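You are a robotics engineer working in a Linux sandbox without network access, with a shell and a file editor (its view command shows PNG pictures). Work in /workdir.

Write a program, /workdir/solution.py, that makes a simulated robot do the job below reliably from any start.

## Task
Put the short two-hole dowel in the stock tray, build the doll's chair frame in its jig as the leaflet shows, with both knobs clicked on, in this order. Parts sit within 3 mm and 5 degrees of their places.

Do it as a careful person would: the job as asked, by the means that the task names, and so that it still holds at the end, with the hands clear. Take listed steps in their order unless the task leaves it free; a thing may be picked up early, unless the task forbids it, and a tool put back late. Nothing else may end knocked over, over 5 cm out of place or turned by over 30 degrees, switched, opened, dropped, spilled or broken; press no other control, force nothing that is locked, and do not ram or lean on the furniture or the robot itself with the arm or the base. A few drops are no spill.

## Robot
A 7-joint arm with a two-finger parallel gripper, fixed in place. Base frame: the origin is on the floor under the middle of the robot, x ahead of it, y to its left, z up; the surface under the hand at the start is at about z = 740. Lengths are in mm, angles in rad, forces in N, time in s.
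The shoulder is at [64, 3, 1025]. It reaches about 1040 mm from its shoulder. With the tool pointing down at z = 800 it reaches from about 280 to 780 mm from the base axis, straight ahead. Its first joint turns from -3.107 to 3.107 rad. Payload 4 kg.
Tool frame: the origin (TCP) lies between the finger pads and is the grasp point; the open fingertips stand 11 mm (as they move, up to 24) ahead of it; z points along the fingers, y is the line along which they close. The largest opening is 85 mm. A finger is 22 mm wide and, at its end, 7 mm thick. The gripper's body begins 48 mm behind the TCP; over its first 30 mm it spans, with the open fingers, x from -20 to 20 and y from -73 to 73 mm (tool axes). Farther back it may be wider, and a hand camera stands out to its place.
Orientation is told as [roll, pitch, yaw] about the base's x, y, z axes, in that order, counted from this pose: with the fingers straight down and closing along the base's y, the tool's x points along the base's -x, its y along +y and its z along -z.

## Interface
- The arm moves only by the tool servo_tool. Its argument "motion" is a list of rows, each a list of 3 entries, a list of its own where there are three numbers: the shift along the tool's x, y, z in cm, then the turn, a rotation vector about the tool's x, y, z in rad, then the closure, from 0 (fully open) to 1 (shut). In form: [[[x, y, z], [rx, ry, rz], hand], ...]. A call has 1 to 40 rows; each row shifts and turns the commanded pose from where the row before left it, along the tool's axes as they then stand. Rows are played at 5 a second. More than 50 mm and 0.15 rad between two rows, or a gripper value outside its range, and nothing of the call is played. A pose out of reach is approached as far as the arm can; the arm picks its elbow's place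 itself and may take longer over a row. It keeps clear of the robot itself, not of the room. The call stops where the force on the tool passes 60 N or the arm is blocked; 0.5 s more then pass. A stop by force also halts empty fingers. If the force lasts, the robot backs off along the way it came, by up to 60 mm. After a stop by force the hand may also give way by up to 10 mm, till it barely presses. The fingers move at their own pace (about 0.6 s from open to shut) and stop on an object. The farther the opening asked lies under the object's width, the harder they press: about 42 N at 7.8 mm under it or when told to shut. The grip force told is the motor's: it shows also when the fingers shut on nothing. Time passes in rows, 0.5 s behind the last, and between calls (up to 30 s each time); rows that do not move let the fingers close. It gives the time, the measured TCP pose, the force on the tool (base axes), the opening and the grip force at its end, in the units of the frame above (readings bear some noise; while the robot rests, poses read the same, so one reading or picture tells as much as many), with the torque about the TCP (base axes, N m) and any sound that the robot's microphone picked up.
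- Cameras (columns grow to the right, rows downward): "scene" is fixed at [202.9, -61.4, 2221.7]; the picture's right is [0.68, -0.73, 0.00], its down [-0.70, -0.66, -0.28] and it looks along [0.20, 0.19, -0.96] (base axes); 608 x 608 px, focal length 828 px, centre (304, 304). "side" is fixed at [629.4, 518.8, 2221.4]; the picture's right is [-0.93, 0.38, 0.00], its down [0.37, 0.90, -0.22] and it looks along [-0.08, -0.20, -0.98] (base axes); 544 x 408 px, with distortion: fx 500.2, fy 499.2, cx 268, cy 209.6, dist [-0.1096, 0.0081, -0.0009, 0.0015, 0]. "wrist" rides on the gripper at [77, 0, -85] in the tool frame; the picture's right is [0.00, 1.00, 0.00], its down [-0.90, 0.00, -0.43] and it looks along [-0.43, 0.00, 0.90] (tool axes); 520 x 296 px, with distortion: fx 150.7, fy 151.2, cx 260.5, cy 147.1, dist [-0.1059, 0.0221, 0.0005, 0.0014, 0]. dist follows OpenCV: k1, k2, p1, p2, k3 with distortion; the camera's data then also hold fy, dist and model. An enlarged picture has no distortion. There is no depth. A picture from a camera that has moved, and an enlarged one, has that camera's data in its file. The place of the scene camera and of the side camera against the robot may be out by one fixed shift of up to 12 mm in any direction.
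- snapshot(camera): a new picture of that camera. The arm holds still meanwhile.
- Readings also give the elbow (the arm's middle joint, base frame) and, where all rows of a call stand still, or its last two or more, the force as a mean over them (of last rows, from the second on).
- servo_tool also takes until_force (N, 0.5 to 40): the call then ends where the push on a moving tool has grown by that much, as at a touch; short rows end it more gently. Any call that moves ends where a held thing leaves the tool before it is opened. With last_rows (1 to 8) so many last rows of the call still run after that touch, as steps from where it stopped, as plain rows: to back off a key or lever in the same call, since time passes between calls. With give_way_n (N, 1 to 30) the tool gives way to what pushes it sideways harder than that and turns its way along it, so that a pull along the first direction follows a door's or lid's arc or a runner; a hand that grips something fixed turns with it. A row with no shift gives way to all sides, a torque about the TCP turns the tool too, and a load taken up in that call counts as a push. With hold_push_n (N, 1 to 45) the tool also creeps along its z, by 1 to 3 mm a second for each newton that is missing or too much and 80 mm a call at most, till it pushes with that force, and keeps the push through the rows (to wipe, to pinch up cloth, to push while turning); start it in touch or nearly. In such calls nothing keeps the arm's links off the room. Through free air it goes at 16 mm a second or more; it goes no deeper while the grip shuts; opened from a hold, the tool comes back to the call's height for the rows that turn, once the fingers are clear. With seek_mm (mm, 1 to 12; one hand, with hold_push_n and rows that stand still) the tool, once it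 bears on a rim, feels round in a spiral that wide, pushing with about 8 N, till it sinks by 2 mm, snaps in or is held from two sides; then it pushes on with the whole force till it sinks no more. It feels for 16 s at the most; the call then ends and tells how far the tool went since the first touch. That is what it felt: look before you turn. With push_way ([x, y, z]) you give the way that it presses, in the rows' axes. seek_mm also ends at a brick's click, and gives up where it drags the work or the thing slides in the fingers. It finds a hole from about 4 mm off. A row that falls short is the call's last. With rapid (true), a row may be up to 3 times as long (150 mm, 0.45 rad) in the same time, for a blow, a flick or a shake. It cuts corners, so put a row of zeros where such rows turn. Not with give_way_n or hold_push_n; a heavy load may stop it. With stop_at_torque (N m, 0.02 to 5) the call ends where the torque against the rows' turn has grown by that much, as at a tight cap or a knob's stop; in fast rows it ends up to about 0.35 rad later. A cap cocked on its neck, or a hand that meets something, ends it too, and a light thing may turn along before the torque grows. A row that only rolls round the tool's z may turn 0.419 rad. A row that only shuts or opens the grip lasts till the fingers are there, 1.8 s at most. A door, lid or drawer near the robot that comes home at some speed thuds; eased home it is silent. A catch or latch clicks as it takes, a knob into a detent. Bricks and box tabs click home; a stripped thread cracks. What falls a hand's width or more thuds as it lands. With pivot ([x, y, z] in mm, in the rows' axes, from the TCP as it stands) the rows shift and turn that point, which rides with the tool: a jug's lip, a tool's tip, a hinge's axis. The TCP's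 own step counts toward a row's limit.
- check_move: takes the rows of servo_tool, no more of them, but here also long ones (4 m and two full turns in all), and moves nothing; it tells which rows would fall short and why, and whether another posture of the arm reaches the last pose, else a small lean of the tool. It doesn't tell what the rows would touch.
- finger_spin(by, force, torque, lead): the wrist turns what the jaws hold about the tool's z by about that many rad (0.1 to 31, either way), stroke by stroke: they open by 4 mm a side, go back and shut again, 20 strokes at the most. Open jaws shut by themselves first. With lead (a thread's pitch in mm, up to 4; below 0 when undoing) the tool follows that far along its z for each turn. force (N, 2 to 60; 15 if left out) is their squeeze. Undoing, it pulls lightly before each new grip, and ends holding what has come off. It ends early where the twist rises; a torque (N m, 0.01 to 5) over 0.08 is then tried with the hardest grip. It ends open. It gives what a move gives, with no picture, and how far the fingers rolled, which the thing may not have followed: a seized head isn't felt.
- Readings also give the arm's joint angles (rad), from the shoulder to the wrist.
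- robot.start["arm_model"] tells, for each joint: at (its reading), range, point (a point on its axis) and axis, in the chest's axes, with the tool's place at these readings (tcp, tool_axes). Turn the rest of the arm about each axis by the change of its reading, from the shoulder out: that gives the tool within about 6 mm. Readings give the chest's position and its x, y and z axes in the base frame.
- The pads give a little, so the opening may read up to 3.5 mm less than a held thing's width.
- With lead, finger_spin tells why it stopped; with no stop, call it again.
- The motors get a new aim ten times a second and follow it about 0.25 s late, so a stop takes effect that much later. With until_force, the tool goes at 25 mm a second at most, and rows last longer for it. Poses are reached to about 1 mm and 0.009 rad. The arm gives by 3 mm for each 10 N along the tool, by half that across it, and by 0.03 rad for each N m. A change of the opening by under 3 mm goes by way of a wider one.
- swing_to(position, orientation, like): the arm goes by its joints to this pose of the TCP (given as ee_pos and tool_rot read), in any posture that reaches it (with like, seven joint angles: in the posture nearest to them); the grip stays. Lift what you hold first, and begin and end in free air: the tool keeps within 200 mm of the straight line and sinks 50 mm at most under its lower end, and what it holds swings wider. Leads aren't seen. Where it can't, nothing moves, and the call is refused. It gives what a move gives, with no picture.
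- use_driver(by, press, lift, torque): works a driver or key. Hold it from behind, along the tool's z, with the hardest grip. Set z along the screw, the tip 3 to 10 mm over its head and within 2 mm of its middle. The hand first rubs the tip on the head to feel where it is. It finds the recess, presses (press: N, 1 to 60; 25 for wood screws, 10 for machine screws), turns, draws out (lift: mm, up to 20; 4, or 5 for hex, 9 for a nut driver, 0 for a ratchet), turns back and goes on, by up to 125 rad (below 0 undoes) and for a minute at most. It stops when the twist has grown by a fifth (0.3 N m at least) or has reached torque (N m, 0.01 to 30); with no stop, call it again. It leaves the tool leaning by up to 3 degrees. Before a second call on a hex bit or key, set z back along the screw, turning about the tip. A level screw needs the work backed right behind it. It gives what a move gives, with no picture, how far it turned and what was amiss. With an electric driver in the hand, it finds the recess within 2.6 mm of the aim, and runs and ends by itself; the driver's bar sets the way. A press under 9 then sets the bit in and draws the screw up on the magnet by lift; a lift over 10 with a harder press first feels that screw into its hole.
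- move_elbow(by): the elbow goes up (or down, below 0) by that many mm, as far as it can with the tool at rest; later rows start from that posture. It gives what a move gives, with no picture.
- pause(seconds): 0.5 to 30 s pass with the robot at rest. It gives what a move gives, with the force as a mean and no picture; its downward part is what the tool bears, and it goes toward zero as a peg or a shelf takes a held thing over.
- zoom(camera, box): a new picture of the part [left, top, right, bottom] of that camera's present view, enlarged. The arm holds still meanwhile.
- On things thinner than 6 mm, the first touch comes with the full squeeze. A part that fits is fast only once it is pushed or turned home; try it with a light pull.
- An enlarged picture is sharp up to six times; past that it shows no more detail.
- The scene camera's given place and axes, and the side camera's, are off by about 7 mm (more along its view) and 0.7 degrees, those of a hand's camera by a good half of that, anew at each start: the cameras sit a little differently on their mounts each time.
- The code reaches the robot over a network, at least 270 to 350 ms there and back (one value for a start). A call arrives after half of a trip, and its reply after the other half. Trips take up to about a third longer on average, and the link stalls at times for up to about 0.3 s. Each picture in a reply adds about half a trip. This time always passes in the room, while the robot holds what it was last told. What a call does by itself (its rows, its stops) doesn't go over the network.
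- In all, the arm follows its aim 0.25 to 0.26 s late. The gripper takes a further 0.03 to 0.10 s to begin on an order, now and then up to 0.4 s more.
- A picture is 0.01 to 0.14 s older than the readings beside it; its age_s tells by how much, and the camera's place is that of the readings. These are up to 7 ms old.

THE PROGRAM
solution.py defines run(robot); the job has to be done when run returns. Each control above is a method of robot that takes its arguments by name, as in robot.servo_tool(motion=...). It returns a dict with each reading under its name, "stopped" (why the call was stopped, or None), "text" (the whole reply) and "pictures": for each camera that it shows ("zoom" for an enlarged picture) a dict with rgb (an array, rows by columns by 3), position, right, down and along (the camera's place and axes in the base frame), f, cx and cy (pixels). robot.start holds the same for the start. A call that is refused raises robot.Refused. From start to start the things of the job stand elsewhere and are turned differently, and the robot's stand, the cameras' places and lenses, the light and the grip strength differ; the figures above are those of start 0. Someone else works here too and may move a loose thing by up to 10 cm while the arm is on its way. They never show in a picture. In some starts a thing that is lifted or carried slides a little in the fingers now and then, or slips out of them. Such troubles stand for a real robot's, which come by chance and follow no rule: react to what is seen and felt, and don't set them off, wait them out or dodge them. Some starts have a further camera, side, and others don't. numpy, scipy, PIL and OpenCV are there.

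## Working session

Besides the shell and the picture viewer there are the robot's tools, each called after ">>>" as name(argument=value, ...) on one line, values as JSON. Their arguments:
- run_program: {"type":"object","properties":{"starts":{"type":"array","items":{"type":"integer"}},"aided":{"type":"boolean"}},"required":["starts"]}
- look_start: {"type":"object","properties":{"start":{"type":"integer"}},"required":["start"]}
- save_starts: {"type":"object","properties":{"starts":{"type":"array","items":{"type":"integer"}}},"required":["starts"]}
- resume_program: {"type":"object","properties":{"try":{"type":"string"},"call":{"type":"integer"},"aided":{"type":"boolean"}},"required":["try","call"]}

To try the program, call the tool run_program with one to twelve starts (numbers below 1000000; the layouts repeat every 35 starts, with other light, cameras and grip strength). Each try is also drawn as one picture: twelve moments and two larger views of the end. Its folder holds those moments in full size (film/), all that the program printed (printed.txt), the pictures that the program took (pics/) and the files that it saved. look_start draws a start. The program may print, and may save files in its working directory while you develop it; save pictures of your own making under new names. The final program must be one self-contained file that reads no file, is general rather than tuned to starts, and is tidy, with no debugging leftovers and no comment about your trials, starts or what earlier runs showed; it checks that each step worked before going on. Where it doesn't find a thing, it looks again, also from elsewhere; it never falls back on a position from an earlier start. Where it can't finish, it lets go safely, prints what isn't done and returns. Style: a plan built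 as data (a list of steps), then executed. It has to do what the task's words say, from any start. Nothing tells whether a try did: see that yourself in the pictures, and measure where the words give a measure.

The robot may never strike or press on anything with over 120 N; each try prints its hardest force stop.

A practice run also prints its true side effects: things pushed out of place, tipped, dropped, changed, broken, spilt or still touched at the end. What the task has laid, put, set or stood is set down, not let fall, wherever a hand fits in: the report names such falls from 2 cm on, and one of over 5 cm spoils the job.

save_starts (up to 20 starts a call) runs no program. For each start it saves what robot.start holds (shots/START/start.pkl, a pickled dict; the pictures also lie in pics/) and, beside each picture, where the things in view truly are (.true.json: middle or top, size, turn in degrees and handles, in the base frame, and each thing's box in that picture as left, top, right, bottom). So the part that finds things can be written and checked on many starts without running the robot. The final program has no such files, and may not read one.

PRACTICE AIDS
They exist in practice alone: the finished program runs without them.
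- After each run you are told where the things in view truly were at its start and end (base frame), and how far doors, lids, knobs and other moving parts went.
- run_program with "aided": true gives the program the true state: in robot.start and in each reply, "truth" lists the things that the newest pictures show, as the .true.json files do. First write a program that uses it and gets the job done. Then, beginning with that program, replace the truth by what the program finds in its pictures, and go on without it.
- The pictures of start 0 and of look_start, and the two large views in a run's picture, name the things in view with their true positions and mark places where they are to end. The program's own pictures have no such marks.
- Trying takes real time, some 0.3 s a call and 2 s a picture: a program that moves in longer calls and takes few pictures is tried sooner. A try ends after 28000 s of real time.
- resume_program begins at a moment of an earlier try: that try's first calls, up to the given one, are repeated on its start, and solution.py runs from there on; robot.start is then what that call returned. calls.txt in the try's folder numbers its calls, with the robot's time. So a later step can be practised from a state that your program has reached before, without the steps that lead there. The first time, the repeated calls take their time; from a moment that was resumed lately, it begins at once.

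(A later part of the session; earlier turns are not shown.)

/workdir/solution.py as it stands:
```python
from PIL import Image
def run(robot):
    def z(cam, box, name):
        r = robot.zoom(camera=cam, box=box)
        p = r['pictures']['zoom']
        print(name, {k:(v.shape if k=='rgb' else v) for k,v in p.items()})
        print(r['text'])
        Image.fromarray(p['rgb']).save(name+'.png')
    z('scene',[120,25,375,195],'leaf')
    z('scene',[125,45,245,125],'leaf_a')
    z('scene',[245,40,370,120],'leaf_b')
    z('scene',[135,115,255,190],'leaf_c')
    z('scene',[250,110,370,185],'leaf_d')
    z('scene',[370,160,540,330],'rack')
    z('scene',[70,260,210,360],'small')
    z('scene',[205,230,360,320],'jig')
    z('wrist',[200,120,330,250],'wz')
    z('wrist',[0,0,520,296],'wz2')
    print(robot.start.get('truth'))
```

```bash
cd /workdir; ls -R runs/003_start0 | head -60; cat runs/003_start0/calls.txt; grep -v "^\[" runs/003_start0/printed.txt | cut -c1-300 | head -8; python3 -c "
from PIL import Image
import glob
d='runs/003_start0/'
import os
f=lambda n:Image.open(glob.glob(d+'**/'+n+'.png',recursive=True)[0])
W=Image.new('RGB',(1220,820))
for j,n in enumerate('abcd'): W.paste(f('leaf_'+n),((j%2)*610,(j//2)*410))
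W.save('/tmp/a.png')
W=Image.new('RGB',(1220,1000))
W.paste(f('rack'),(0,0));W.paste(f('small'),(610,0));W.paste(f('jig'),(0,620));W.paste(f('wz'),(610,620))
W.save('/tmp/b.png')
"
```

```text
runs/003_start0:
calls.txt
film
film.png
jig.png
leaf.png
leaf_a.png
leaf_b.png
leaf_c.png
leaf_d.png
pics
printed.txt
rack.png
small.png
solution.py
wz.png
wz2.png

runs/003_start0/film:
00_0s.png
01_0s.png
02_0s.png
03_6s.png
04_6s.png
05_6s.png
06_6s.png
07_6s.png
08_6s.png
09_8s.png
10_8s.png
11_8s.png

runs/003_start0/pics:
000_scene.json
000_scene.png
000_side.json
000_side.png
000_wrist.json
000_wrist.png
001_zoom.json
001_zoom.png
002_zoom.json
002_zoom.png
003_zoom.json
003_zoom.png
004_zoom.json
004_zoom.png
005_zoom.json
005_zoom.png
006_zoom.json
006_zoom.png
007_zoom.json
007_zoom.png
009_zoom.json
009_zoom.png
010_zoom.json
010_zoom.png
011_zoom.json
011_zoom.png
1 0.2 s zoom
2 1.1 s zoom
3 1.9 s zoom
4 2.7 s zoom
5 3.6 s zoom
6 4.4 s zoom
7 5.2 s zoom
8 6.0 s zoom
9 7.0 s zoom
10 7.6 s zoom
leaf {'position': array([ 202.9,  -61.4, 2221.7]), 'right': array([ 0.684 , -0.7295,  0.    ]), 'down': array([-0.7013, -0.6575, -0.2754]), 'along': array([ 0.2009,  0.1884, -0.9613]), 'f': 1975.0, 'cx': 438.7, 'cy': 724.8, 'age_s': 0.115, 'rgb': (608, 608, 3)}
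2.38 times; it has an f, cx and cy of its own
leaf_a {'position': array([ 202.9,  -61.4, 2221.7]), 'right': array([ 0.684 , -0.7295,  0.    ]), 'down': array([-0.7013, -0.6575, -0.2754]), 'along': array([ 0.2009,  0.1884, -0.9613]), 'f': 4197.0, 'cx': 906.9, 'cy': 1413.6, 'age_s': 0.108, 'rgb': (608, 608, 3)}
5.07 times; it has an f, cx and cy of its own
leaf_b {'position': array([ 202.9,  -61.4, 2221.7]), 'right': array([ 0.684 , -0.7295,  0.    ]), 'down': array([-0.7013, -0.6575, -0.2754]), 'along': array([ 0.2009,  0.1884, -0.9613]), 'f': 4029.1, 'cx': 287.0, 'cy': 1393.5, 'age_s': 0.108, 'rgb': (608, 608, 3)}
4.86 times; it has an f, cx and cy of its own
leaf_c {'position': array([ 202.9,  -61.4, 2221.7]), 'right': array([ 0.684 , -0.7295,  0.    ]), 'down': array([-0.7013, -0.6575, -0.2754]), 'along': array([ 0.2009,  0.1884, -0.9613]), 'f': 4197.0, 'cx': 856.3, 'cy': 1071.6, 'age_s': 0.098, 'rgb': (608, 608, 3)}
5.07 times; it has an f, cx and cy of its own
```

View /tmp/a.png

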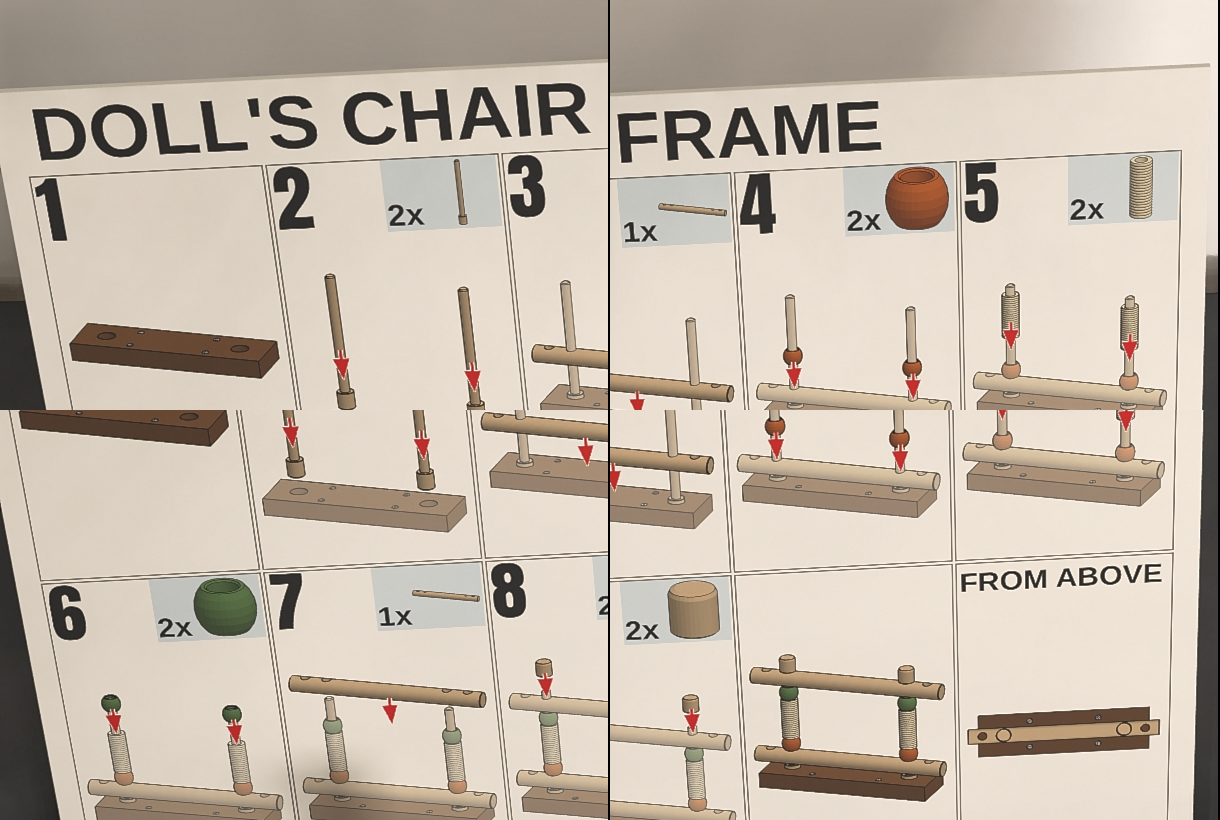

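View /tmp/b.png

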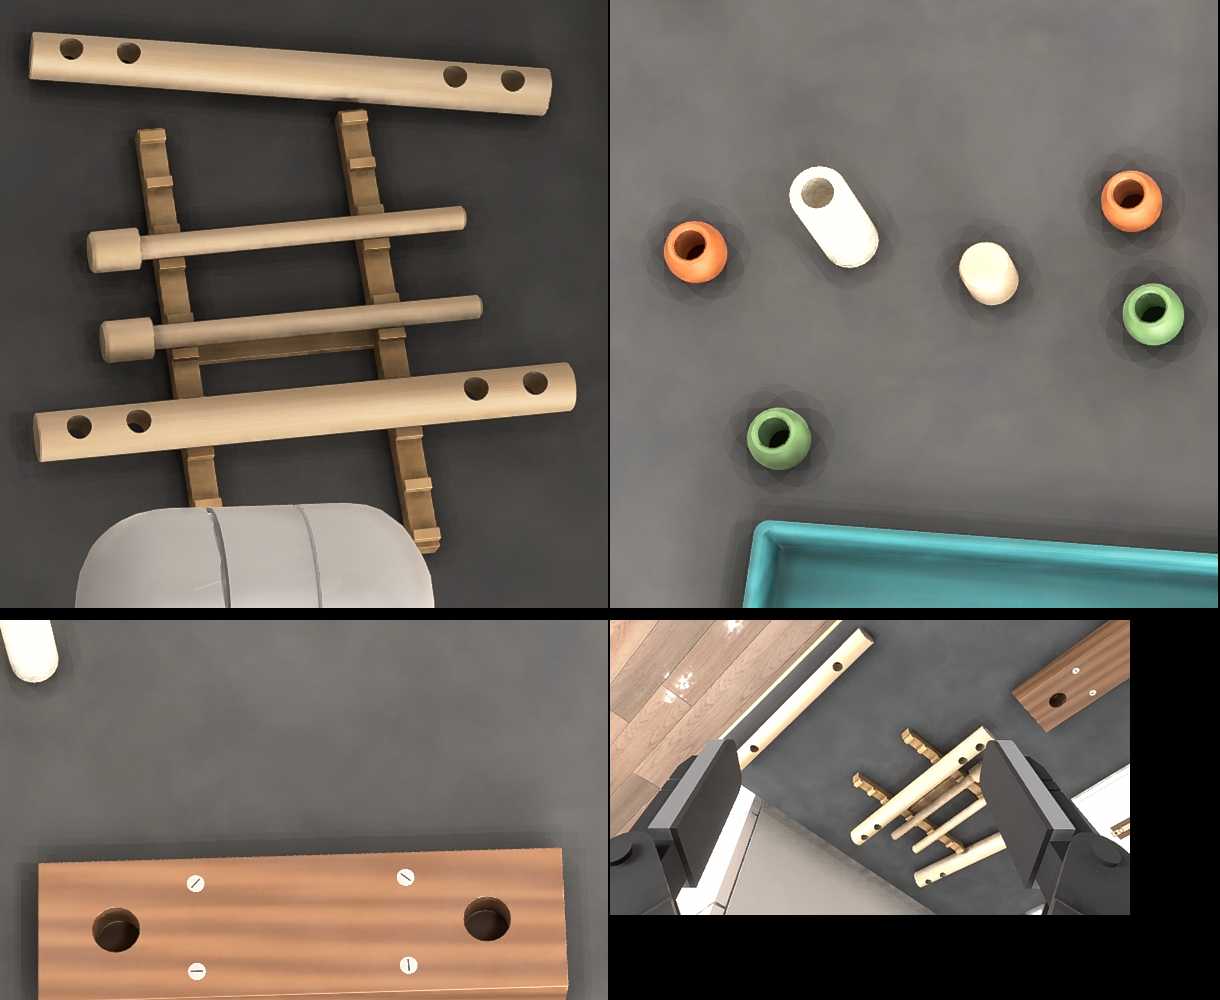

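```bash
cd /workdir; python3 - <<'E'
import json,pickle,numpy as np,collections
S=collections.Counter()
import cv2
tiles=[]
for i in range(35):
    s=pickle.load(open(f'shots/{i}/start.pkl','rb'))
    T={}
    for c in s['pictures']:
        for t in json.load(open(f'shots/{i}/pics/000_{c}.true.json'))['things']:
            T[(t['name'],tuple(t.get('centre',t.get('top'))))]=t
    for t in T.values(): S[(t['name'],tuple(t['size']),t.get('tilt'),tuple(t.get('foot_top_z',[])))]+=1
    if i in(1,2): print([t for t in T.values() if t['name'] not in ('frame bead','end knob','corded sleeve','four-hole rail','knobbed rod')])
    sm=[(t['name'][0],t['centre'][:2]) for t in T.values() if t['name'] in ('frame bead','end knob','corded sleeve')]
    P=np.array([p for _,p in sm]); D=np.linalg.norm(P[:,None]-P[None],axis=2)+np.eye(len(P))*1e3
    r=np.linalg.norm(P,axis=1)
    j=[(t.get('centre',t.get('top')),t['yaw']) for t in T.values() if 'jig' in t['name']]
    print(i,len(sm),'mind %.0f r %.0f-%.0f'%(D.min(),r.min(),r.max()),j, np.round(s['pictures']['side']['position']), s['pictures']['side']['rgb'].shape[:2],round(s['pictures']['side']['f']),s['tool_rot'],np.round(s['arm_model']['point'][0]))
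for k,v in sorted(S.items(),key=str): print(k,v)
E
python3 -c "
from PIL import Image
ims=[Image.open(f'/workdir/shots/{i}/pics/000_scene.png').resize((400,400),Image.LANCZOS) for i in range(12,35)]
for k in (0,12):
    W=Image.new('RGB',(4*400,3*400))
    for j,im in enumerate(ims[k:k+12]): W.paste(im,((j%4)*400,(j//4)*400))
    W.save(f'/tmp/m{k}.png')
"
```

```text
0 8 mind 52 r 516-751 [] [ 629.  519. 2221.] (408, 544) 500 [0.0, -0.002, 0.0] [  60.    0. -128.]
[{'name': 'short two-hole dowel', 'centre': [596.0, -39.0, 753.0], 'size': [280.0, 25.0, 25.0], 'yaw': 105.0, 'tilt': 0, 'foot_top_z': [740.0, 765.0], 'box': [149, 173, 235, 230]}, {'name': 'stock tray inside', 'top': [399.0, 247.0, 745.0], 'size': [316.0, 66.0], 'yaw': -51.0}, {'name': 'stock tray', 'centre': [399.0, 247.0, 755.0], 'size': [330.0, 80.0, 30.0], 'yaw': -51.0, 'tilt': 0, 'foot_top_z': [740.0, 770.0], 'box': [252, 203, 376, 249]}]
1 8 mind 55 r 424-780 [] [ 754.  454. 1832.] (408, 544) 424 [0.0, -0.002, 0.0] [  60.    0. -128.]
[{'name': 'short two-hole dowel', 'centre': [622.0, -15.0, 753.0], 'size': [280.0, 25.0, 25.0], 'yaw': 130.0, 'tilt': 0, 'foot_top_z': [740.0, 765.0], 'box': [331, 218, 415, 244]}, {'name': 'stock tray inside', 'top': [403.0, 262.0, 745.0], 'size': [316.0, 66.0], 'yaw': -45.0}, {'name': 'stock tray', 'centre': [403.0, 262.0, 755.0], 'size': [330.0, 80.0, 30.0], 'yaw': -45.0, 'tilt': 0, 'foot_top_z': [740.0, 770.0], 'box': [188, 219, 318, 284]}, {'name': 'long dowel rest', 'centre': [767.0, 60.0, 748.0], 'size': [124.0, 248.0, 17.0], 'yaw': -45.0, 'tilt': 0, 'foot_top_z': [740.0, 757.0], 'box': [344, 127, 417, 221]}]
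2 8 mind 85 r 589-783 [] [ 259.  146. 1884.] (408, 544) 438 [0.0, -0.001, 0.0] [  60.    0. -128.]
3 8 mind 82 r 486-686 [] [ 109.  -34. 2185.] (408, 544) 500 [0.0, 0.0, 0.0] [  60.    0. -128.]
4 8 mind 68 r 516-735 [] [ 368.   88. 1822.] (408, 544) 378 [0.0, 0.0, 0.0] [  60.    0. -128.]
5 8 mind 73 r 512-723 [] [ 178.  157. 1840.] (408, 544) 412 [0.0, 0.0, 0.0] [  60.    0. -128.]
6 8 mind 53 r 498-769 [] [ 331.  137. 1862.] (408, 544) 381 [0.0, 0.0, 0.0] [  60.    0. -128.]
7 8 mind 57 r 533-842 [] [ 177.   75. 2155.] (408, 544) 500 [0.0, 0.0, 0.002] [  60.    0. -128.]
8 8 mind 76 r 478-743 [] [ 194. -230. 1932.] (408, 544) 437 [0.0, 0.0, 0.0] [  60.    0. -128.]
9 8 mind 52 r 496-795 [] [ 275.  230. 1834.] (408, 544) 428 [0.0, -0.002, 0.0] [  60.    0. -128.]
10 8 mind 66 r 507-774 [] [ 346.   70. 1809.] (408, 544) 431 [0.002, 0.0, 0.0] [  60.    0. -128.]
11 8 mind 58 r 457-755 [] [ 330.  131. 1884.] (408, 544) 500 [0.0, 0.0, 0.0] [  60.    0. -128.]
12 8 mind 74 r 567-797 [] [ -90.  285. 2154.] (408, 544) 500 [0.002, -0.002, 0.002] [  60.    0. -128.]
13 8 mind 83 r 382-678 [] [ 183.  -52. 1917.] (408, 544) 424 [0.0, 0.0, 0.0] [  60.    0. -128.]
14 8 mind 54 r 420-678 [] [  84. -258. 1758.] (408, 544) 385 [0.0, 0.0, 0.0] [  60.    0. -128.]
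15 8 mind 69 r 620-733 [] [  764. -1552.  2163.] (408, 544) 500 [0.0, 0.0, 0.0] [  60.    0. -128.]
16 8 mind 68 r 357-653 [] [ 811.   81. 2098.] (408, 544) 471 [0.0, 0.0, 0.0] [  60.    0. -128.]
17 8 mind 56 r 513-712 [] [ 182. -216. 2118.] (408, 544) 500 [0.0, 0.0, 0.002] [  60.    0. -128.]
18 8 mind 59 r 435-655 [] [ 202.  -75. 1840.] (408, 544) 372 [0.0, 0.0, 0.0] [  60.    0. -128.]
19 8 mind 53 r 508-836 [] [ 733.  245. 1939.] (408, 544) 425 [0.0, 0.0, 0.0] [  60.    0. -128.]
20 8 mind 55 r 453-691 [] [ 125.  273. 2133.] (408, 544) 500 [0.0, 0.0, 0.0] [  60.    0. -128.]
21 8 mind 54 r 423-679 [] [ 271. -143. 1764.] (408, 544) 415 [0.0, 0.0, 0.0] [  60.    0. -128.]
22 8 mind 48 r 449-667 [] [ 301.  -31. 1854.] (408, 544) 451 [0.0, 0.0, 0.0] [  60.    0. -128.]
23 8 mind 64 r 360-620 [] [ -112. -1093.  1825.] (408, 544) 500 [0.0, 0.0, 0.0] [  60.    0. -128.]
24 8 mind 73 r 538-780 [] [ -49.  150. 2156.] (408, 544) 500 [0.0, 0.0, 0.0] [  60.    0. -128.]
25 8 mind 59 r 576-748 [] [  63.  255. 1804.] (408, 544) 461 [0.0, 0.0, -0.002] [  60.    0. -128.]
26 8 mind 61 r 524-794 [] [ 345.  -78. 1832.] (408, 544) 421 [0.0, -0.002, 0.002] [  60.    0. -128.]
27 8 mind 55 r 478-773 [] [ 288.  184. 1828.] (408, 544) 399 [0.0, 0.0, 0.0] [  60.    0. -128.]
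28 8 mind 69 r 545-752 [] [ 571.  263. 1825.] (408, 544) 384 [0.0, -0.002, 0.0] [  60.    0. -128.]
29 8 mind 67 r 417-684 [] [ 357.  207. 1908.] (408, 544) 365 [0.0, 0.0, 0.0] [  60.    0. -128.]
30 8 mind 79 r 548-738 [] [ 400. -120. 1850.] (408, 544) 408 [0.0, -0.002, 0.002] [  60.    0. -128.]
31 8 mind 105 r 477-808 [] [ 286.   71. 1790.] (408, 544) 429 [0.0, 0.0, 0.0] [  60.    0. -128.]
32 8 mind 57 r 535-812 [] [ 102.   64. 1890.] (408, 544) 462 [0.0, 0.0, 0.0] [  60.    0. -128.]
33 8 mind 68 r 438-673 [] [2.000e+00 8.500e+01 2.093e+03] (408, 544) 500 [0.0, 0.0, 0.0] [  60.    0. -128.]
34 8 mind 50 r 385-618 [] [  23.   58. 2149.] (408, 544) 495 [0.0, 0.0, 0.0] [  60.    0. -128.]
('chair frame leaflet', (420.0, 193.0, 265.0), 0, (740.0, 1005.0)) 5
('corded sleeve', (24.0, 24.0, 68.0), 0, (740.0, 808.0)) 70
('end knob', (22.0, 22.0, 24.0), 0, (740.0, 764.0)) 70
('four-hole rail', (280.0, 25.0, 25.0), 0, (740.0, 765.0)) 22
('four-hole rail', (280.0, 25.0, 25.0), 0, (752.0, 777.0)) 45
('four-hole rail', (280.0, 25.0, 25.0), 165, (737.0, 768.0)) 1
('four-hole rail', (280.0, 25.0, 25.0), 66, (736.0, 770.0)) 1
('four-hole rail', (280.0, 25.0, 25.0), 7, (739.0, 784.0)) 1
('frame bead', (26.0, 26.0, 22.0), 0, (740.0, 762.0)) 140
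('knobbed rod', (22.0, 22.0, 202.0), 90, (747.0, 769.0)) 70
('long dowel rest', (124.0, 248.0, 17.0), 0, (740.0, 757.0)) 18
('short two-hole dowel', (280.0, 25.0, 25.0), 0, (740.0, 765.0)) 12
('short two-hole dowel', (280.0, 25.0, 25.0), 0, (752.0, 777.0)) 17
('short two-hole dowel', (280.0, 25.0, 25.0), 2, (746.0, 780.0)) 1
('short two-hole dowel', (280.0, 25.0, 25.0), 3, (739.0, 766.0)) 1
('short two-hole dowel', (280.0, 25.0, 25.0), 30, (735.0, 770.0)) 2
('short two-hole dowel', (280.0, 25.0, 25.0), 4, (740.0, 786.0)) 1
('short two-hole dowel', (280.0, 25.0, 25.0), 80, (738.0, 768.0)) 1
('stock tray inside', (316.0, 66.0), None, ()) 35
('stock tray', (330.0, 80.0, 30.0), 0, (740.0, 770.0)) 27
```

View /tmp/m0.png

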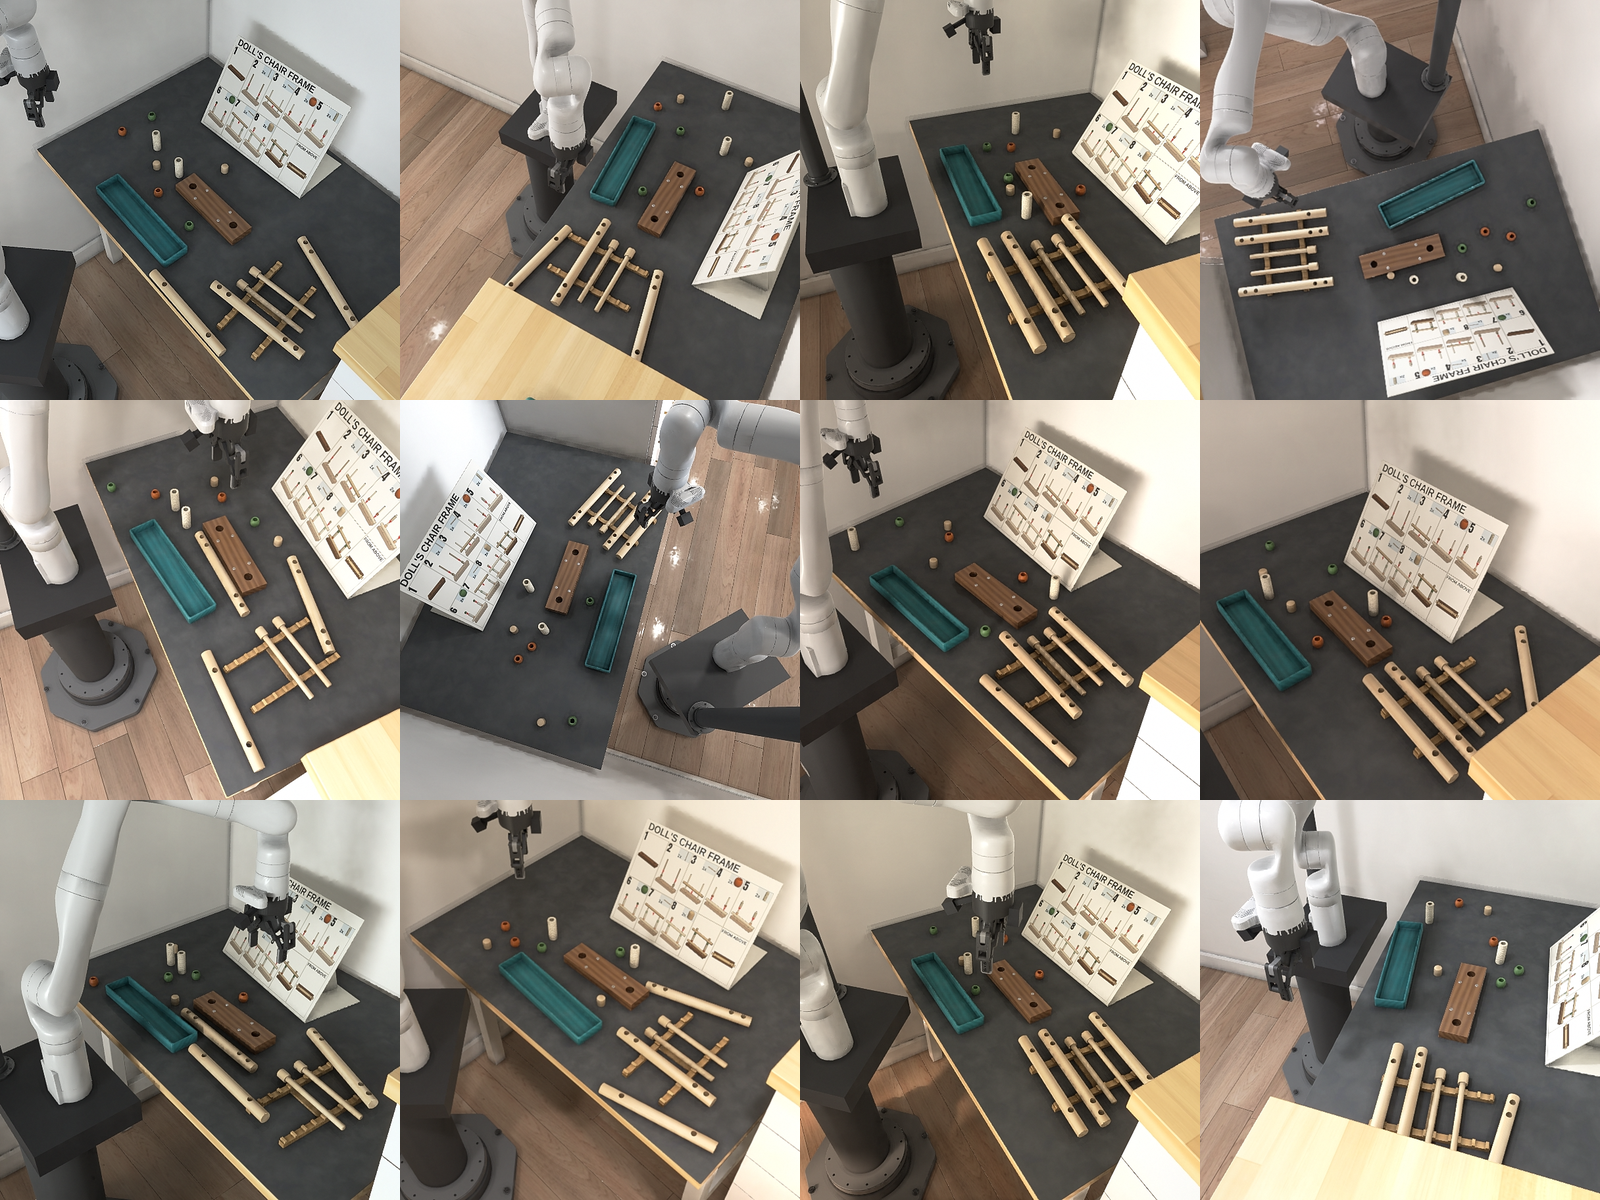

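View /tmp/m12.png

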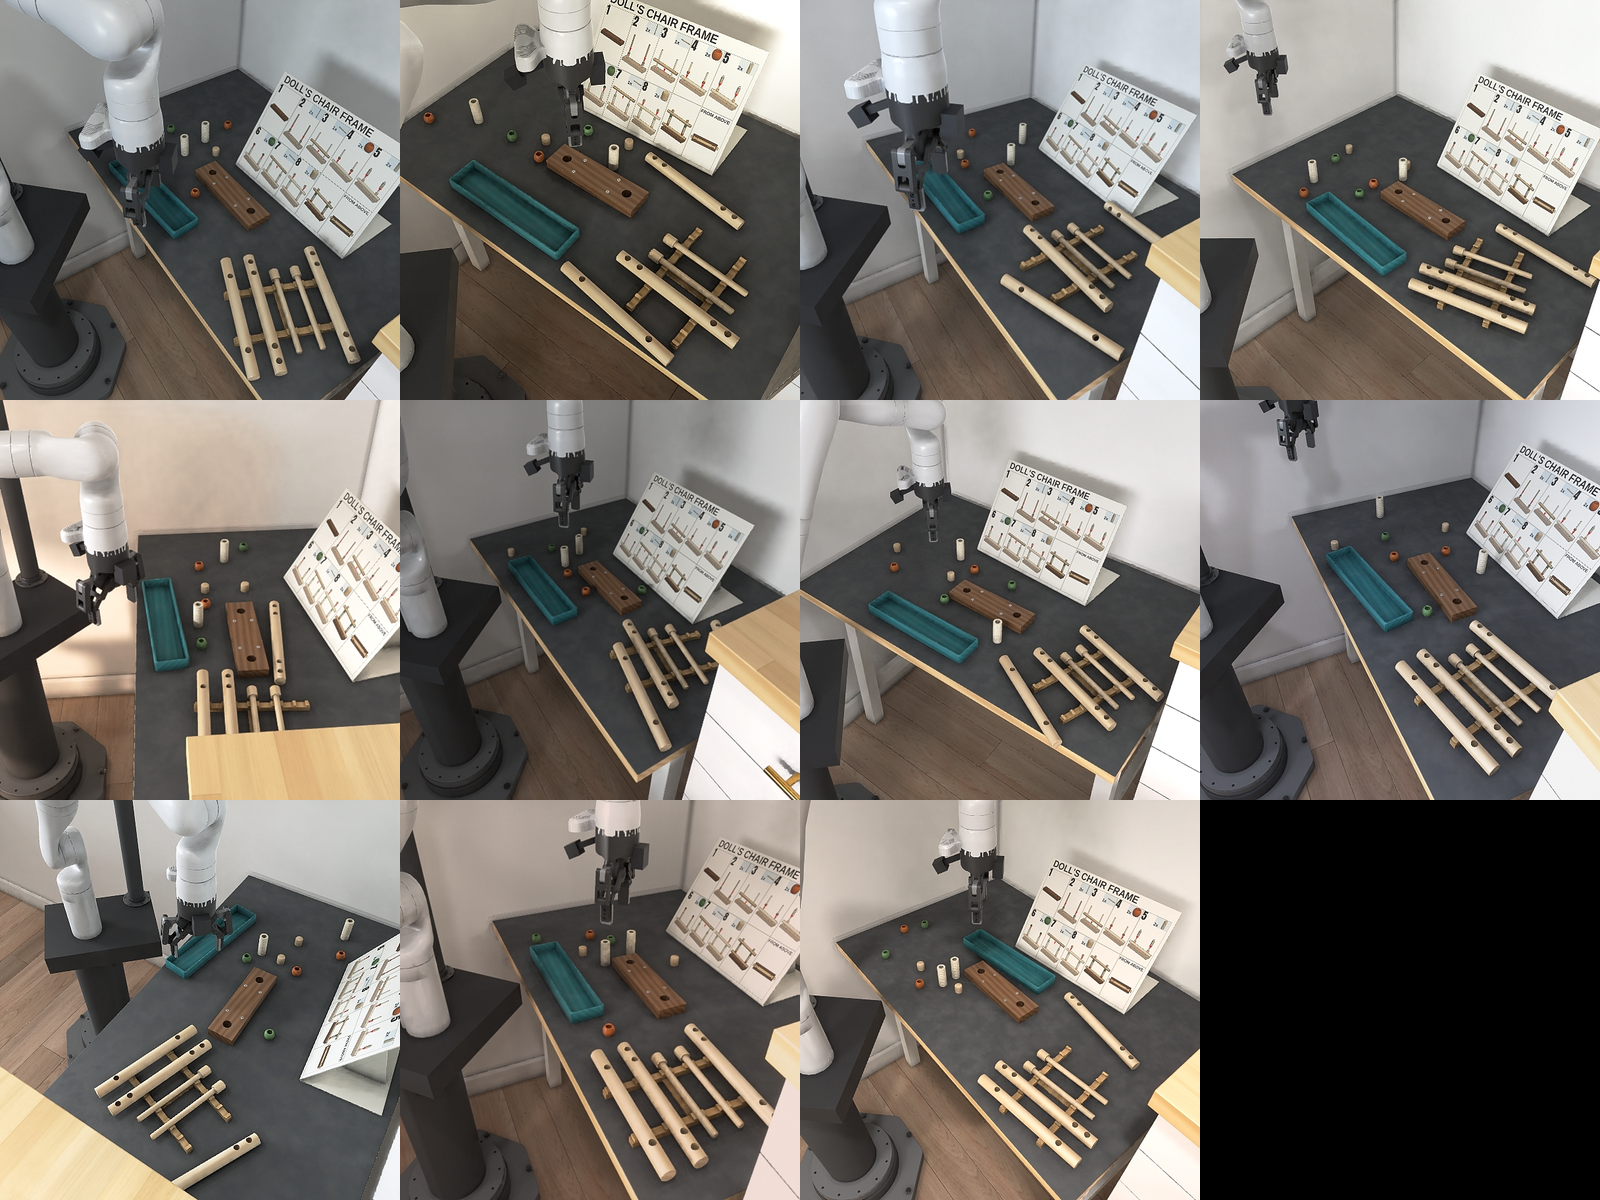

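```bash
mkdir -p /workdir/dev; cd /workdir; cat > dev/base0.py <<'E'
import numpy as np, cv2, time
from PIL import Image
from scipy.spatial.transform import Rotation as Rot
R0=np.diag([-1.,1,-1])
def unit(v): v=np.asarray(v,float); return v/np.linalg.norm(v)
def rot_of(rpy): return Rot.from_euler('xyz',rpy).as_matrix()@R0
def rpy_of(R): return Rot.from_matrix(R@R0).as_euler('xyz').tolist()
def proj(c,P):
    d=np.asarray(P,float)-c['position']; x=d@c['right']/(d@c['along']); y=d@c['down']/(d@c['along'])
    if 'dist' in c:
        k1,k2,p1,p2,k3=c['dist']; r2=x*x+y*y; g=1+k1*r2+k2*r2*r2
        x,y=x*g+2*p1*x*y+p2*(r2+2*x*x),y*g+p1*(r2+2*y*y)+2*p2*x*y
    return np.stack([c['f']*x+c['cx'],c.get('fy',c['f'])*y+c['cy']],-1)
E
cat dev/base0.py > solution.py; cat >> solution.py <<'E'
import pickle
def run(robot):
    s=robot.start; cam=s['pictures']['scene']
    p=np.array([430,120,1000.])
    mid=p+[0,0,90]
    v=unit(mid-cam['position'])
    z=unit(np.array([0,0,-1.])-v*(-v[2]))
    out={}
    def shot(name,R,r):
        c=np.array(r['ee_pos'])-R[:,2]*95
        u=proj(cam,c); h=150*cam['f']/np.linalg.norm(c-cam['position'])
        zz=robot.zoom(camera='scene',box=[u[0]-h,u[1]-h,u[0]+h,u[1]+h])
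        out[name]=(r['ee_pos'],r['tool_rot'],r['grip_width'],zz['pictures']['zoom'])
    for name,y in (('side',v),('front',np.cross(z,v))):
        R=np.stack([np.cross(y,z),y,z],1)
        t=time.time(); r=robot.swing_to(position=p.tolist(),orientation=rpy_of(R)); print(time.time()-t,r['text'],rpy_of(R))
        for h in (0,0.5,0.7,1.0):
            t=time.time(); r=robot.servo_tool(motion=[[[0,0,0],[0,0,0],h]]); print(h,time.time()-t,list(r['pictures']),r['grip_width'],r['t'],r['ee_pos'])
            if h in(0,0.7) or name=='front': shot(f'{name}{h}',R,r)
    print(r['text'])
    for i in range(3):
        r=robot.servo_tool(motion=[[[1,0,0],[0,0,0],0]]); print(r['ee_pos'],r['tool_rot'],r['t'])
    r=robot.pause(seconds=1); print(r['text'])
    r=robot.check_move(motion=[[[0,0,-60],[0,0,0],0],[[0,0,-60],[0,0,0],0]]); print(r)
    r=robot.check_move(motion=[[[0,0,-5],[0,0,0],0]]); print(r)
    r=robot.snapshot(camera='wrist'); print({k:v for k,v in r.items() if k!='pictures'})
    pickle.dump(out,open('grip.pkl','wb'))
E
```

```text
(no output)
```

>>> run_program(starts=[33])

```text
start 33: the program crashed; ended at 4 s after 3 calls; force stops 0; side effects: none; picture: runs/004_start33/film.png
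truly, at the start (base frame, mm): short two-hole dowel middle [545.0, -75.0, 765.0], turned -46.0 degrees; stock tray inside top [262.0, 262.0, 745.0], turned -45.0 degrees; knobbed rod middle [624.0, -2.0, 758.0], turned 44.0 degrees; four-hole rail middle [585.0, -36.0, 765.0], turned -46.0 degrees; frame bead middle [438.0, 117.0, 751.0], turned 24.0 degrees; frame bead middle [298.0, 498.0, 751.0], turned -179.0 degrees; corded sleeve middle [326.0, 385.0, 774.0], turned 52.0 degrees; knobbed rod middle [661.0, 33.0, 758.0], turned 44.0 degrees; four-hole rail middle [695.0, 71.0, 765.0], turned -46.0 degrees; frame bead middle [231.0, 507.0, 751.0], turned -139.0 degrees; frame bead middle [95.0, 428.0, 751.0], turned 112.0 degrees; corded sleeve middle [370.0, 464.0, 774.0], turned -120.0 degrees; end knob middle [249.0, 410.0, 752.0], turned -107.0 degrees; end knob middle [497.0, 454.0, 752.0], turned 45.0 degrees; stock tray middle [262.0, 262.0, 755.0], turned -45.0 degrees; long dowel rest middle [620.0, -2.0, 748.0], turned -46.0 degrees
truly, at the end (base frame, mm): short two-hole dowel middle [545.0, -75.0, 765.0], turned -46.0 degrees; stock tray inside top [262.0, 262.0, 745.0], turned -45.0 degrees; knobbed rod middle [624.0, -2.0, 758.0], turned 44.0 degrees; four-hole rail middle [585.0, -36.0, 765.0], turned -46.0 degrees; frame bead middle [438.0, 117.0, 751.0], turned 24.0 degrees; frame bead middle [298.0, 498.0, 751.0], turned -179.0 degrees; corded sleeve middle [326.0, 385.0, 774.0], turned 52.0 degrees; knobbed rod middle [661.0, 33.0, 758.0], turned 44.0 degrees; four-hole rail middle [695.0, 71.0, 765.0], turned -46.0 degrees; frame bead middle [231.0, 507.0, 751.0], turned -139.0 degrees; frame bead middle [95.0, 428.0, 751.0], turned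 112.0 degrees; corded sleeve middle [370.0, 464.0, 774.0], turned -120.0 degrees; end knob middle [249.0, 410.0, 752.0], turned -107.0 degrees; end knob middle [497.0, 454.0, 752.0], turned 45.0 degrees; stock tray middle [262.0, 262.0, 755.0], turned -45.0 degrees; long dowel rest middle [620.0, -2.0, 748.0], turned -46.0 degrees
1.4352998733520508 t: 2.0
ee_pos: [429.9, 120.0, 1000.3]
tool_rot: [-0.351, -0.002, 0.372]
ft_force: [0.8, -0.3, 0.4]
wrist_torque: [-0.02, -0.01, 0.04]
grip_width: 85.2
gripper_force: 0.0
joint angles: [-0.07, 0.415, -0.909, 1.73, 0.654, 1.372, 2.484]
elbow: [222.8, -18.6, 1414.4]
chest position: [-0.0, -0.0, 1024.7]
chest axes: [[1.0, 0.0, 0.0], [0.0, 1.0, 0.0], [0.0, 0.0, 1.0]] [-0.3482644607938565, 0.0, 0.3690250568960732]
0 0.6621778011322021 [] 85.2 3.0 [430.0, 120.0, 1000.3]
Traceback (most recent call last):
  File "solution.py", line 32, in run
    if h in(0,0.7) or name=='front': shot(f'{name}{h}',R,r)
                                     ~~~~^^^^^^^^^^^^^^^^^^
  File "solution.py", line 25, in shot
    zz=robot.zoom(camera='scene',box=[u[0]-h,u[1]-h,u[0]+h,u[1]+h])
Refused: -22.40555256207945 is not a number from 0 to 608
```

```bash
cd /workdir; cat runs/*_start33/printed.txt | cut -c1-600; ls runs
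```

```text
1.4352998733520508 t: 2.0
ee_pos: [429.9, 120.0, 1000.3]
tool_rot: [-0.351, -0.002, 0.372]
ft_force: [0.8, -0.3, 0.4]
wrist_torque: [-0.02, -0.01, 0.04]
grip_width: 85.2
gripper_force: 0.0
joint angles: [-0.07, 0.415, -0.909, 1.73, 0.654, 1.372, 2.484]
elbow: [222.8, -18.6, 1414.4]
chest position: [-0.0, -0.0, 1024.7]
chest axes: [[1.0, 0.0, 0.0], [0.0, 1.0, 0.0], [0.0, 0.0, 1.0]] [-0.3482644607938565, 0.0, 0.3690250568960732]
0 0.6621778011322021 [] 85.2 3.0 [430.0, 120.0, 1000.3]
Traceback (most recent call last):
  File "solution.py", line 32, in run
    if h in(0,0.7) or name=='front': shot(f'{name}{h}',R,r)
                                     ~~~~^^^^^^^^^^^^^^^^^^
  File "solution.py", line 25, in shot
    zz=robot.zoom(camera='scene',box=[u[0]-h,u[1]-h,u[0]+h,u[1]+h])
Refused: -22.40555256207945 is not a number from 0 to 608
003_start0
004_start33
```

```bash
cd /workdir; sed -i 's/p=np.array(\[430,120,1000.\])/p=np.array([470,40,890.])/; s/box=\[u\[0\]-h,u\[1\]-h,u\[0\]+h,u\[1\]+h\]/box=np.clip([u[0]-h,u[1]-h,u[0]+h,u[1]+h],0,608).tolist()/' solution.py; python3 - <<'E'
import pickle,sys
sys.path.insert(0,'dev')
from base0 import *
c=pickle.load(open('shots/33/start.pkl','rb'))['pictures']['scene']
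print(proj(c,[[470,40,890],[470,40,1130]]))
E
```

```text
[[319.57597899 303.77057343]
 [323.01677921 103.86448548]]
```

>>> run_program(starts=[33])

```text
start 33: the program ran to its end; ended at 26 s after 23 calls; force stops 0; side effects: none; picture: runs/005_start33/film.png
truly, at the start (base frame, mm): short two-hole dowel middle [545.0, -75.0, 765.0], turned -46.0 degrees; stock tray inside top [262.0, 262.0, 745.0], turned -45.0 degrees; knobbed rod middle [624.0, -2.0, 758.0], turned 44.0 degrees; four-hole rail middle [585.0, -36.0, 765.0], turned -46.0 degrees; frame bead middle [438.0, 117.0, 751.0], turned 24.0 degrees; frame bead middle [298.0, 498.0, 751.0], turned -179.0 degrees; corded sleeve middle [326.0, 385.0, 774.0], turned 52.0 degrees; knobbed rod middle [661.0, 33.0, 758.0], turned 44.0 degrees; four-hole rail middle [695.0, 71.0, 765.0], turned -46.0 degrees; frame bead middle [231.0, 507.0, 751.0], turned -139.0 degrees; frame bead middle [95.0, 428.0, 751.0], turned 112.0 degrees; corded sleeve middle [370.0, 464.0, 774.0], turned -120.0 degrees; end knob middle [249.0, 410.0, 752.0], turned -107.0 degrees; end knob middle [497.0, 454.0, 752.0], turned 45.0 degrees; stock tray middle [262.0, 262.0, 755.0], turned -45.0 degrees; long dowel rest middle [620.0, -2.0, 748.0], turned -46.0 degrees
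truly, at the end (base frame, mm): short two-hole dowel middle [545.0, -75.0, 765.0], turned -46.0 degrees; stock tray inside top [262.0, 262.0, 745.0], turned -45.0 degrees; knobbed rod middle [624.0, -2.0, 758.0], turned 44.0 degrees; four-hole rail middle [585.0, -36.0, 765.0], turned -46.0 degrees; frame bead middle [438.0, 117.0, 751.0], turned 24.0 degrees; frame bead middle [298.0, 498.0, 751.0], turned -179.0 degrees; corded sleeve middle [326.0, 385.0, 774.0], turned 52.0 degrees; knobbed rod middle [661.0, 33.0, 758.0], turned 44.0 degrees; four-hole rail middle [695.0, 71.0, 765.0], turned -46.0 degrees; frame bead middle [231.0, 507.0, 751.0], turned -139.0 degrees; frame bead middle [95.0, 428.0, 751.0], turned 112.0 degrees; corded sleeve middle [370.0, 464.0, 774.0], turned -120.0 degrees; end knob middle [249.0, 410.0, 752.0], turned -107.0 degrees; end knob middle [497.0, 454.0, 752.0], turned 45.0 degrees; long dowel rest middle [620.0, -2.0, 748.0], turned -46.0 degrees; stock tray middle [262.0, 262.0, 755.0], turned -45.0 degrees
]
chest axes: [[1.0, 0.0, 0.0], [0.0, 1.0, 0.0], [0.0, 0.0, 1.0]] [-0.5316229052989521, 0.0, 0.3556612966155622]
0 0.8819980621337891 [] 85.2 3.5 [470.1, 39.7, 890.2]
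0.5 1.096426248550415 [] 42.9 5.2 [470.1, 39.7, 890.2]
0.7 1.3476314544677734 [] 26.1 6.4 [470.1, 39.7, 890.2]
1.0 1.0987398624420166 [] 0.0 8.1 [470.1, 39.7, 890.2]
3.2175357341766357 t: 12.1
ee_pos: [470.1, 39.9, 890.3]
tool_rot: [0.0, -0.529, -1.213]
ft_force: [-0.4, 0.5, 0.1]
wrist_torque: [-0.02, -0.02, 0.02]
grip_width: 0.0
gripper_force: 26.5
joint angles: [0.955, 0.55, 0.674, 1.965, 0.291, 0.75, 1.356]
elbow: [194.8, 179.8, 1381.2]
chest position: [-0.0, -0.0, 1024.7]
chest axes: [[1.0, 0.0, 0.0], [0.0, 1.0, 0.0], [0.0, 0.0, 1.0]] [-1.1102230246251565e-16, -0.5316229052989521, -1.2151350301793342]
0 1.7605071067810059 [] 84.9 13.8 [470.0, 39.9, 890.3]
0.5 1.1993873119354248 [] 42.5 15.7 [470.0, 39.9, 890.3]
0.7 1.0048596858978271 [] 25.7 17.3 [470.0, 39.9, 890.3]
1.0 0.6871261596679688 [] 0.0 19.0 [470.0, 39.9, 890.3]
t: 19.0
ee_pos: [470.0, 39.9, 890.3]
tool_rot: [0.0, -0.529, -1.211]
ft_force: [-0.2, 0.7, 0.2]
mean force: [0.0, -0.02, 0.27]
wrist_torque: [0.0, -0.01, 0.01]
grip_width: 0.0
gripper_force: 26.7
joint angles: [0.955, 0.55, 0.674, 1.965, 0.291, 0.75, 1.356]
elbow: [194.8, 179.8, 1381.2]
joints allow a turn about the tool's z of: [5.76, -2.094]
chest position: [-0.0, -0.0, 1024.7]
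chest axes: [[1.0, 0.0, 0.0], [0.0, 1.0, 0.0], [0.0, 0.0, 1.0]]
[466.8, 48.3, 884.4] [0.0, -0.529, -1.213] 20.5
[463.5, 55.7, 879.3] [0.0, -0.531, -1.213] 21.5
[461.5, 64.2, 875.2] [0.0, -0.531, -1.213] 22.5
t: 24.3
ee_pos: [460.9, 63.0, 875.1]
tool_rot: [0.0, -0.529, -1.213]
ft_force: [0.8, 0.7, 0.1]
mean force: [0.25, 0.04, 0.08]
wrist_torque: [-0.03, 0.03, -0.01]
grip_width: 85.2
gripper_force: 0.1
joint angles: [0.998, 0.586, 0.653, 1.969, 0.274, 0.745, 1.297]
elbow: [195.3, 191.7, 1372.4]
chest position: [-0.0, -0.0, 1024.7]
chest axes: [[1.0, 0.0, 0.0], [0.0, 1.0, 0.0], [0.0, 0.0, 1.0]]
{'stopped': None, 'text': 'would fall short: row 1, 2 (row 1: joint 6 at its end (1 is at the shoulder); short by 190.0 mm and 0.0 rad; no clear posture reaches the last pose from here)', 'would fall short': 'row 1, 2 (row 1: joint 6 at its end (1 is at the shoulder); short by 190.0 mm and 0.0 rad; no clear posture reaches the last pose from here)', 'pictures': {}}
{'stopped': None, 'text': 'every row is in reach', 'every row is in reach': '', 'pictures': {}}
{'stopped': None, 'text': 'taken', 'taken': ''}
```

```bash
cd /workdir; ls runs
```

```text
003_start0
004_start33
005_start33
```

```bash
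cd /workdir; cat > dev/gripview.py <<'E'
import pickle,sys
sys.path.insert(0,'dev')
from base0 import *
o=pickle.load(open('runs/005_start33/grip.pkl','rb'))
tiles=[]
for name in ('side0','side0.7','front0','front0.7'):
    p,rpy,w,c=o[name]; R=rot_of(rpy); p=np.array(p)
    ax=0 if name.startswith('side') else 1
    s=2.2
    a,b=np.meshgrid(np.arange(-130,130,1/s),np.arange(-240,45,1/s))
    P=p+a[...,None]*R[:,ax]+b[...,None]*R[:,2]
    uv=proj(c,P).astype(np.float32)
    im=cv2.remap(c['rgb'],uv[...,0],uv[...,1],cv2.INTER_CUBIC)
    im=(255*(im/255.)**0.55).astype(np.uint8)
    for k in range(-120,121,20):
        x=int((k+130)*s); cv2.line(im,(x,0),(x,im.shape[0]),(255,0,0) if k==0 else (0,160,255),1) if k%40==0 else None; cv2.putText(im,str(k),(x-10,12),0,0.35,(255,255,0))
    for k in range(-240,45,20):
        y=int((k+240)*s); cv2.line(im,(0,y),(im.shape[1],y),(255,0,0) if k==0 else (0,160,255),1) if k%40==0 else None; cv2.putText(im,str(k),(0,y),0,0.35,(255,255,0))
    tiles.append(im)
Image.fromarray(np.vstack([np.hstack(tiles[:2]),np.hstack(tiles[2:])])).save('/tmp/a.png')
E
python3 dev/gripview.py
```

```text
(no output)
```

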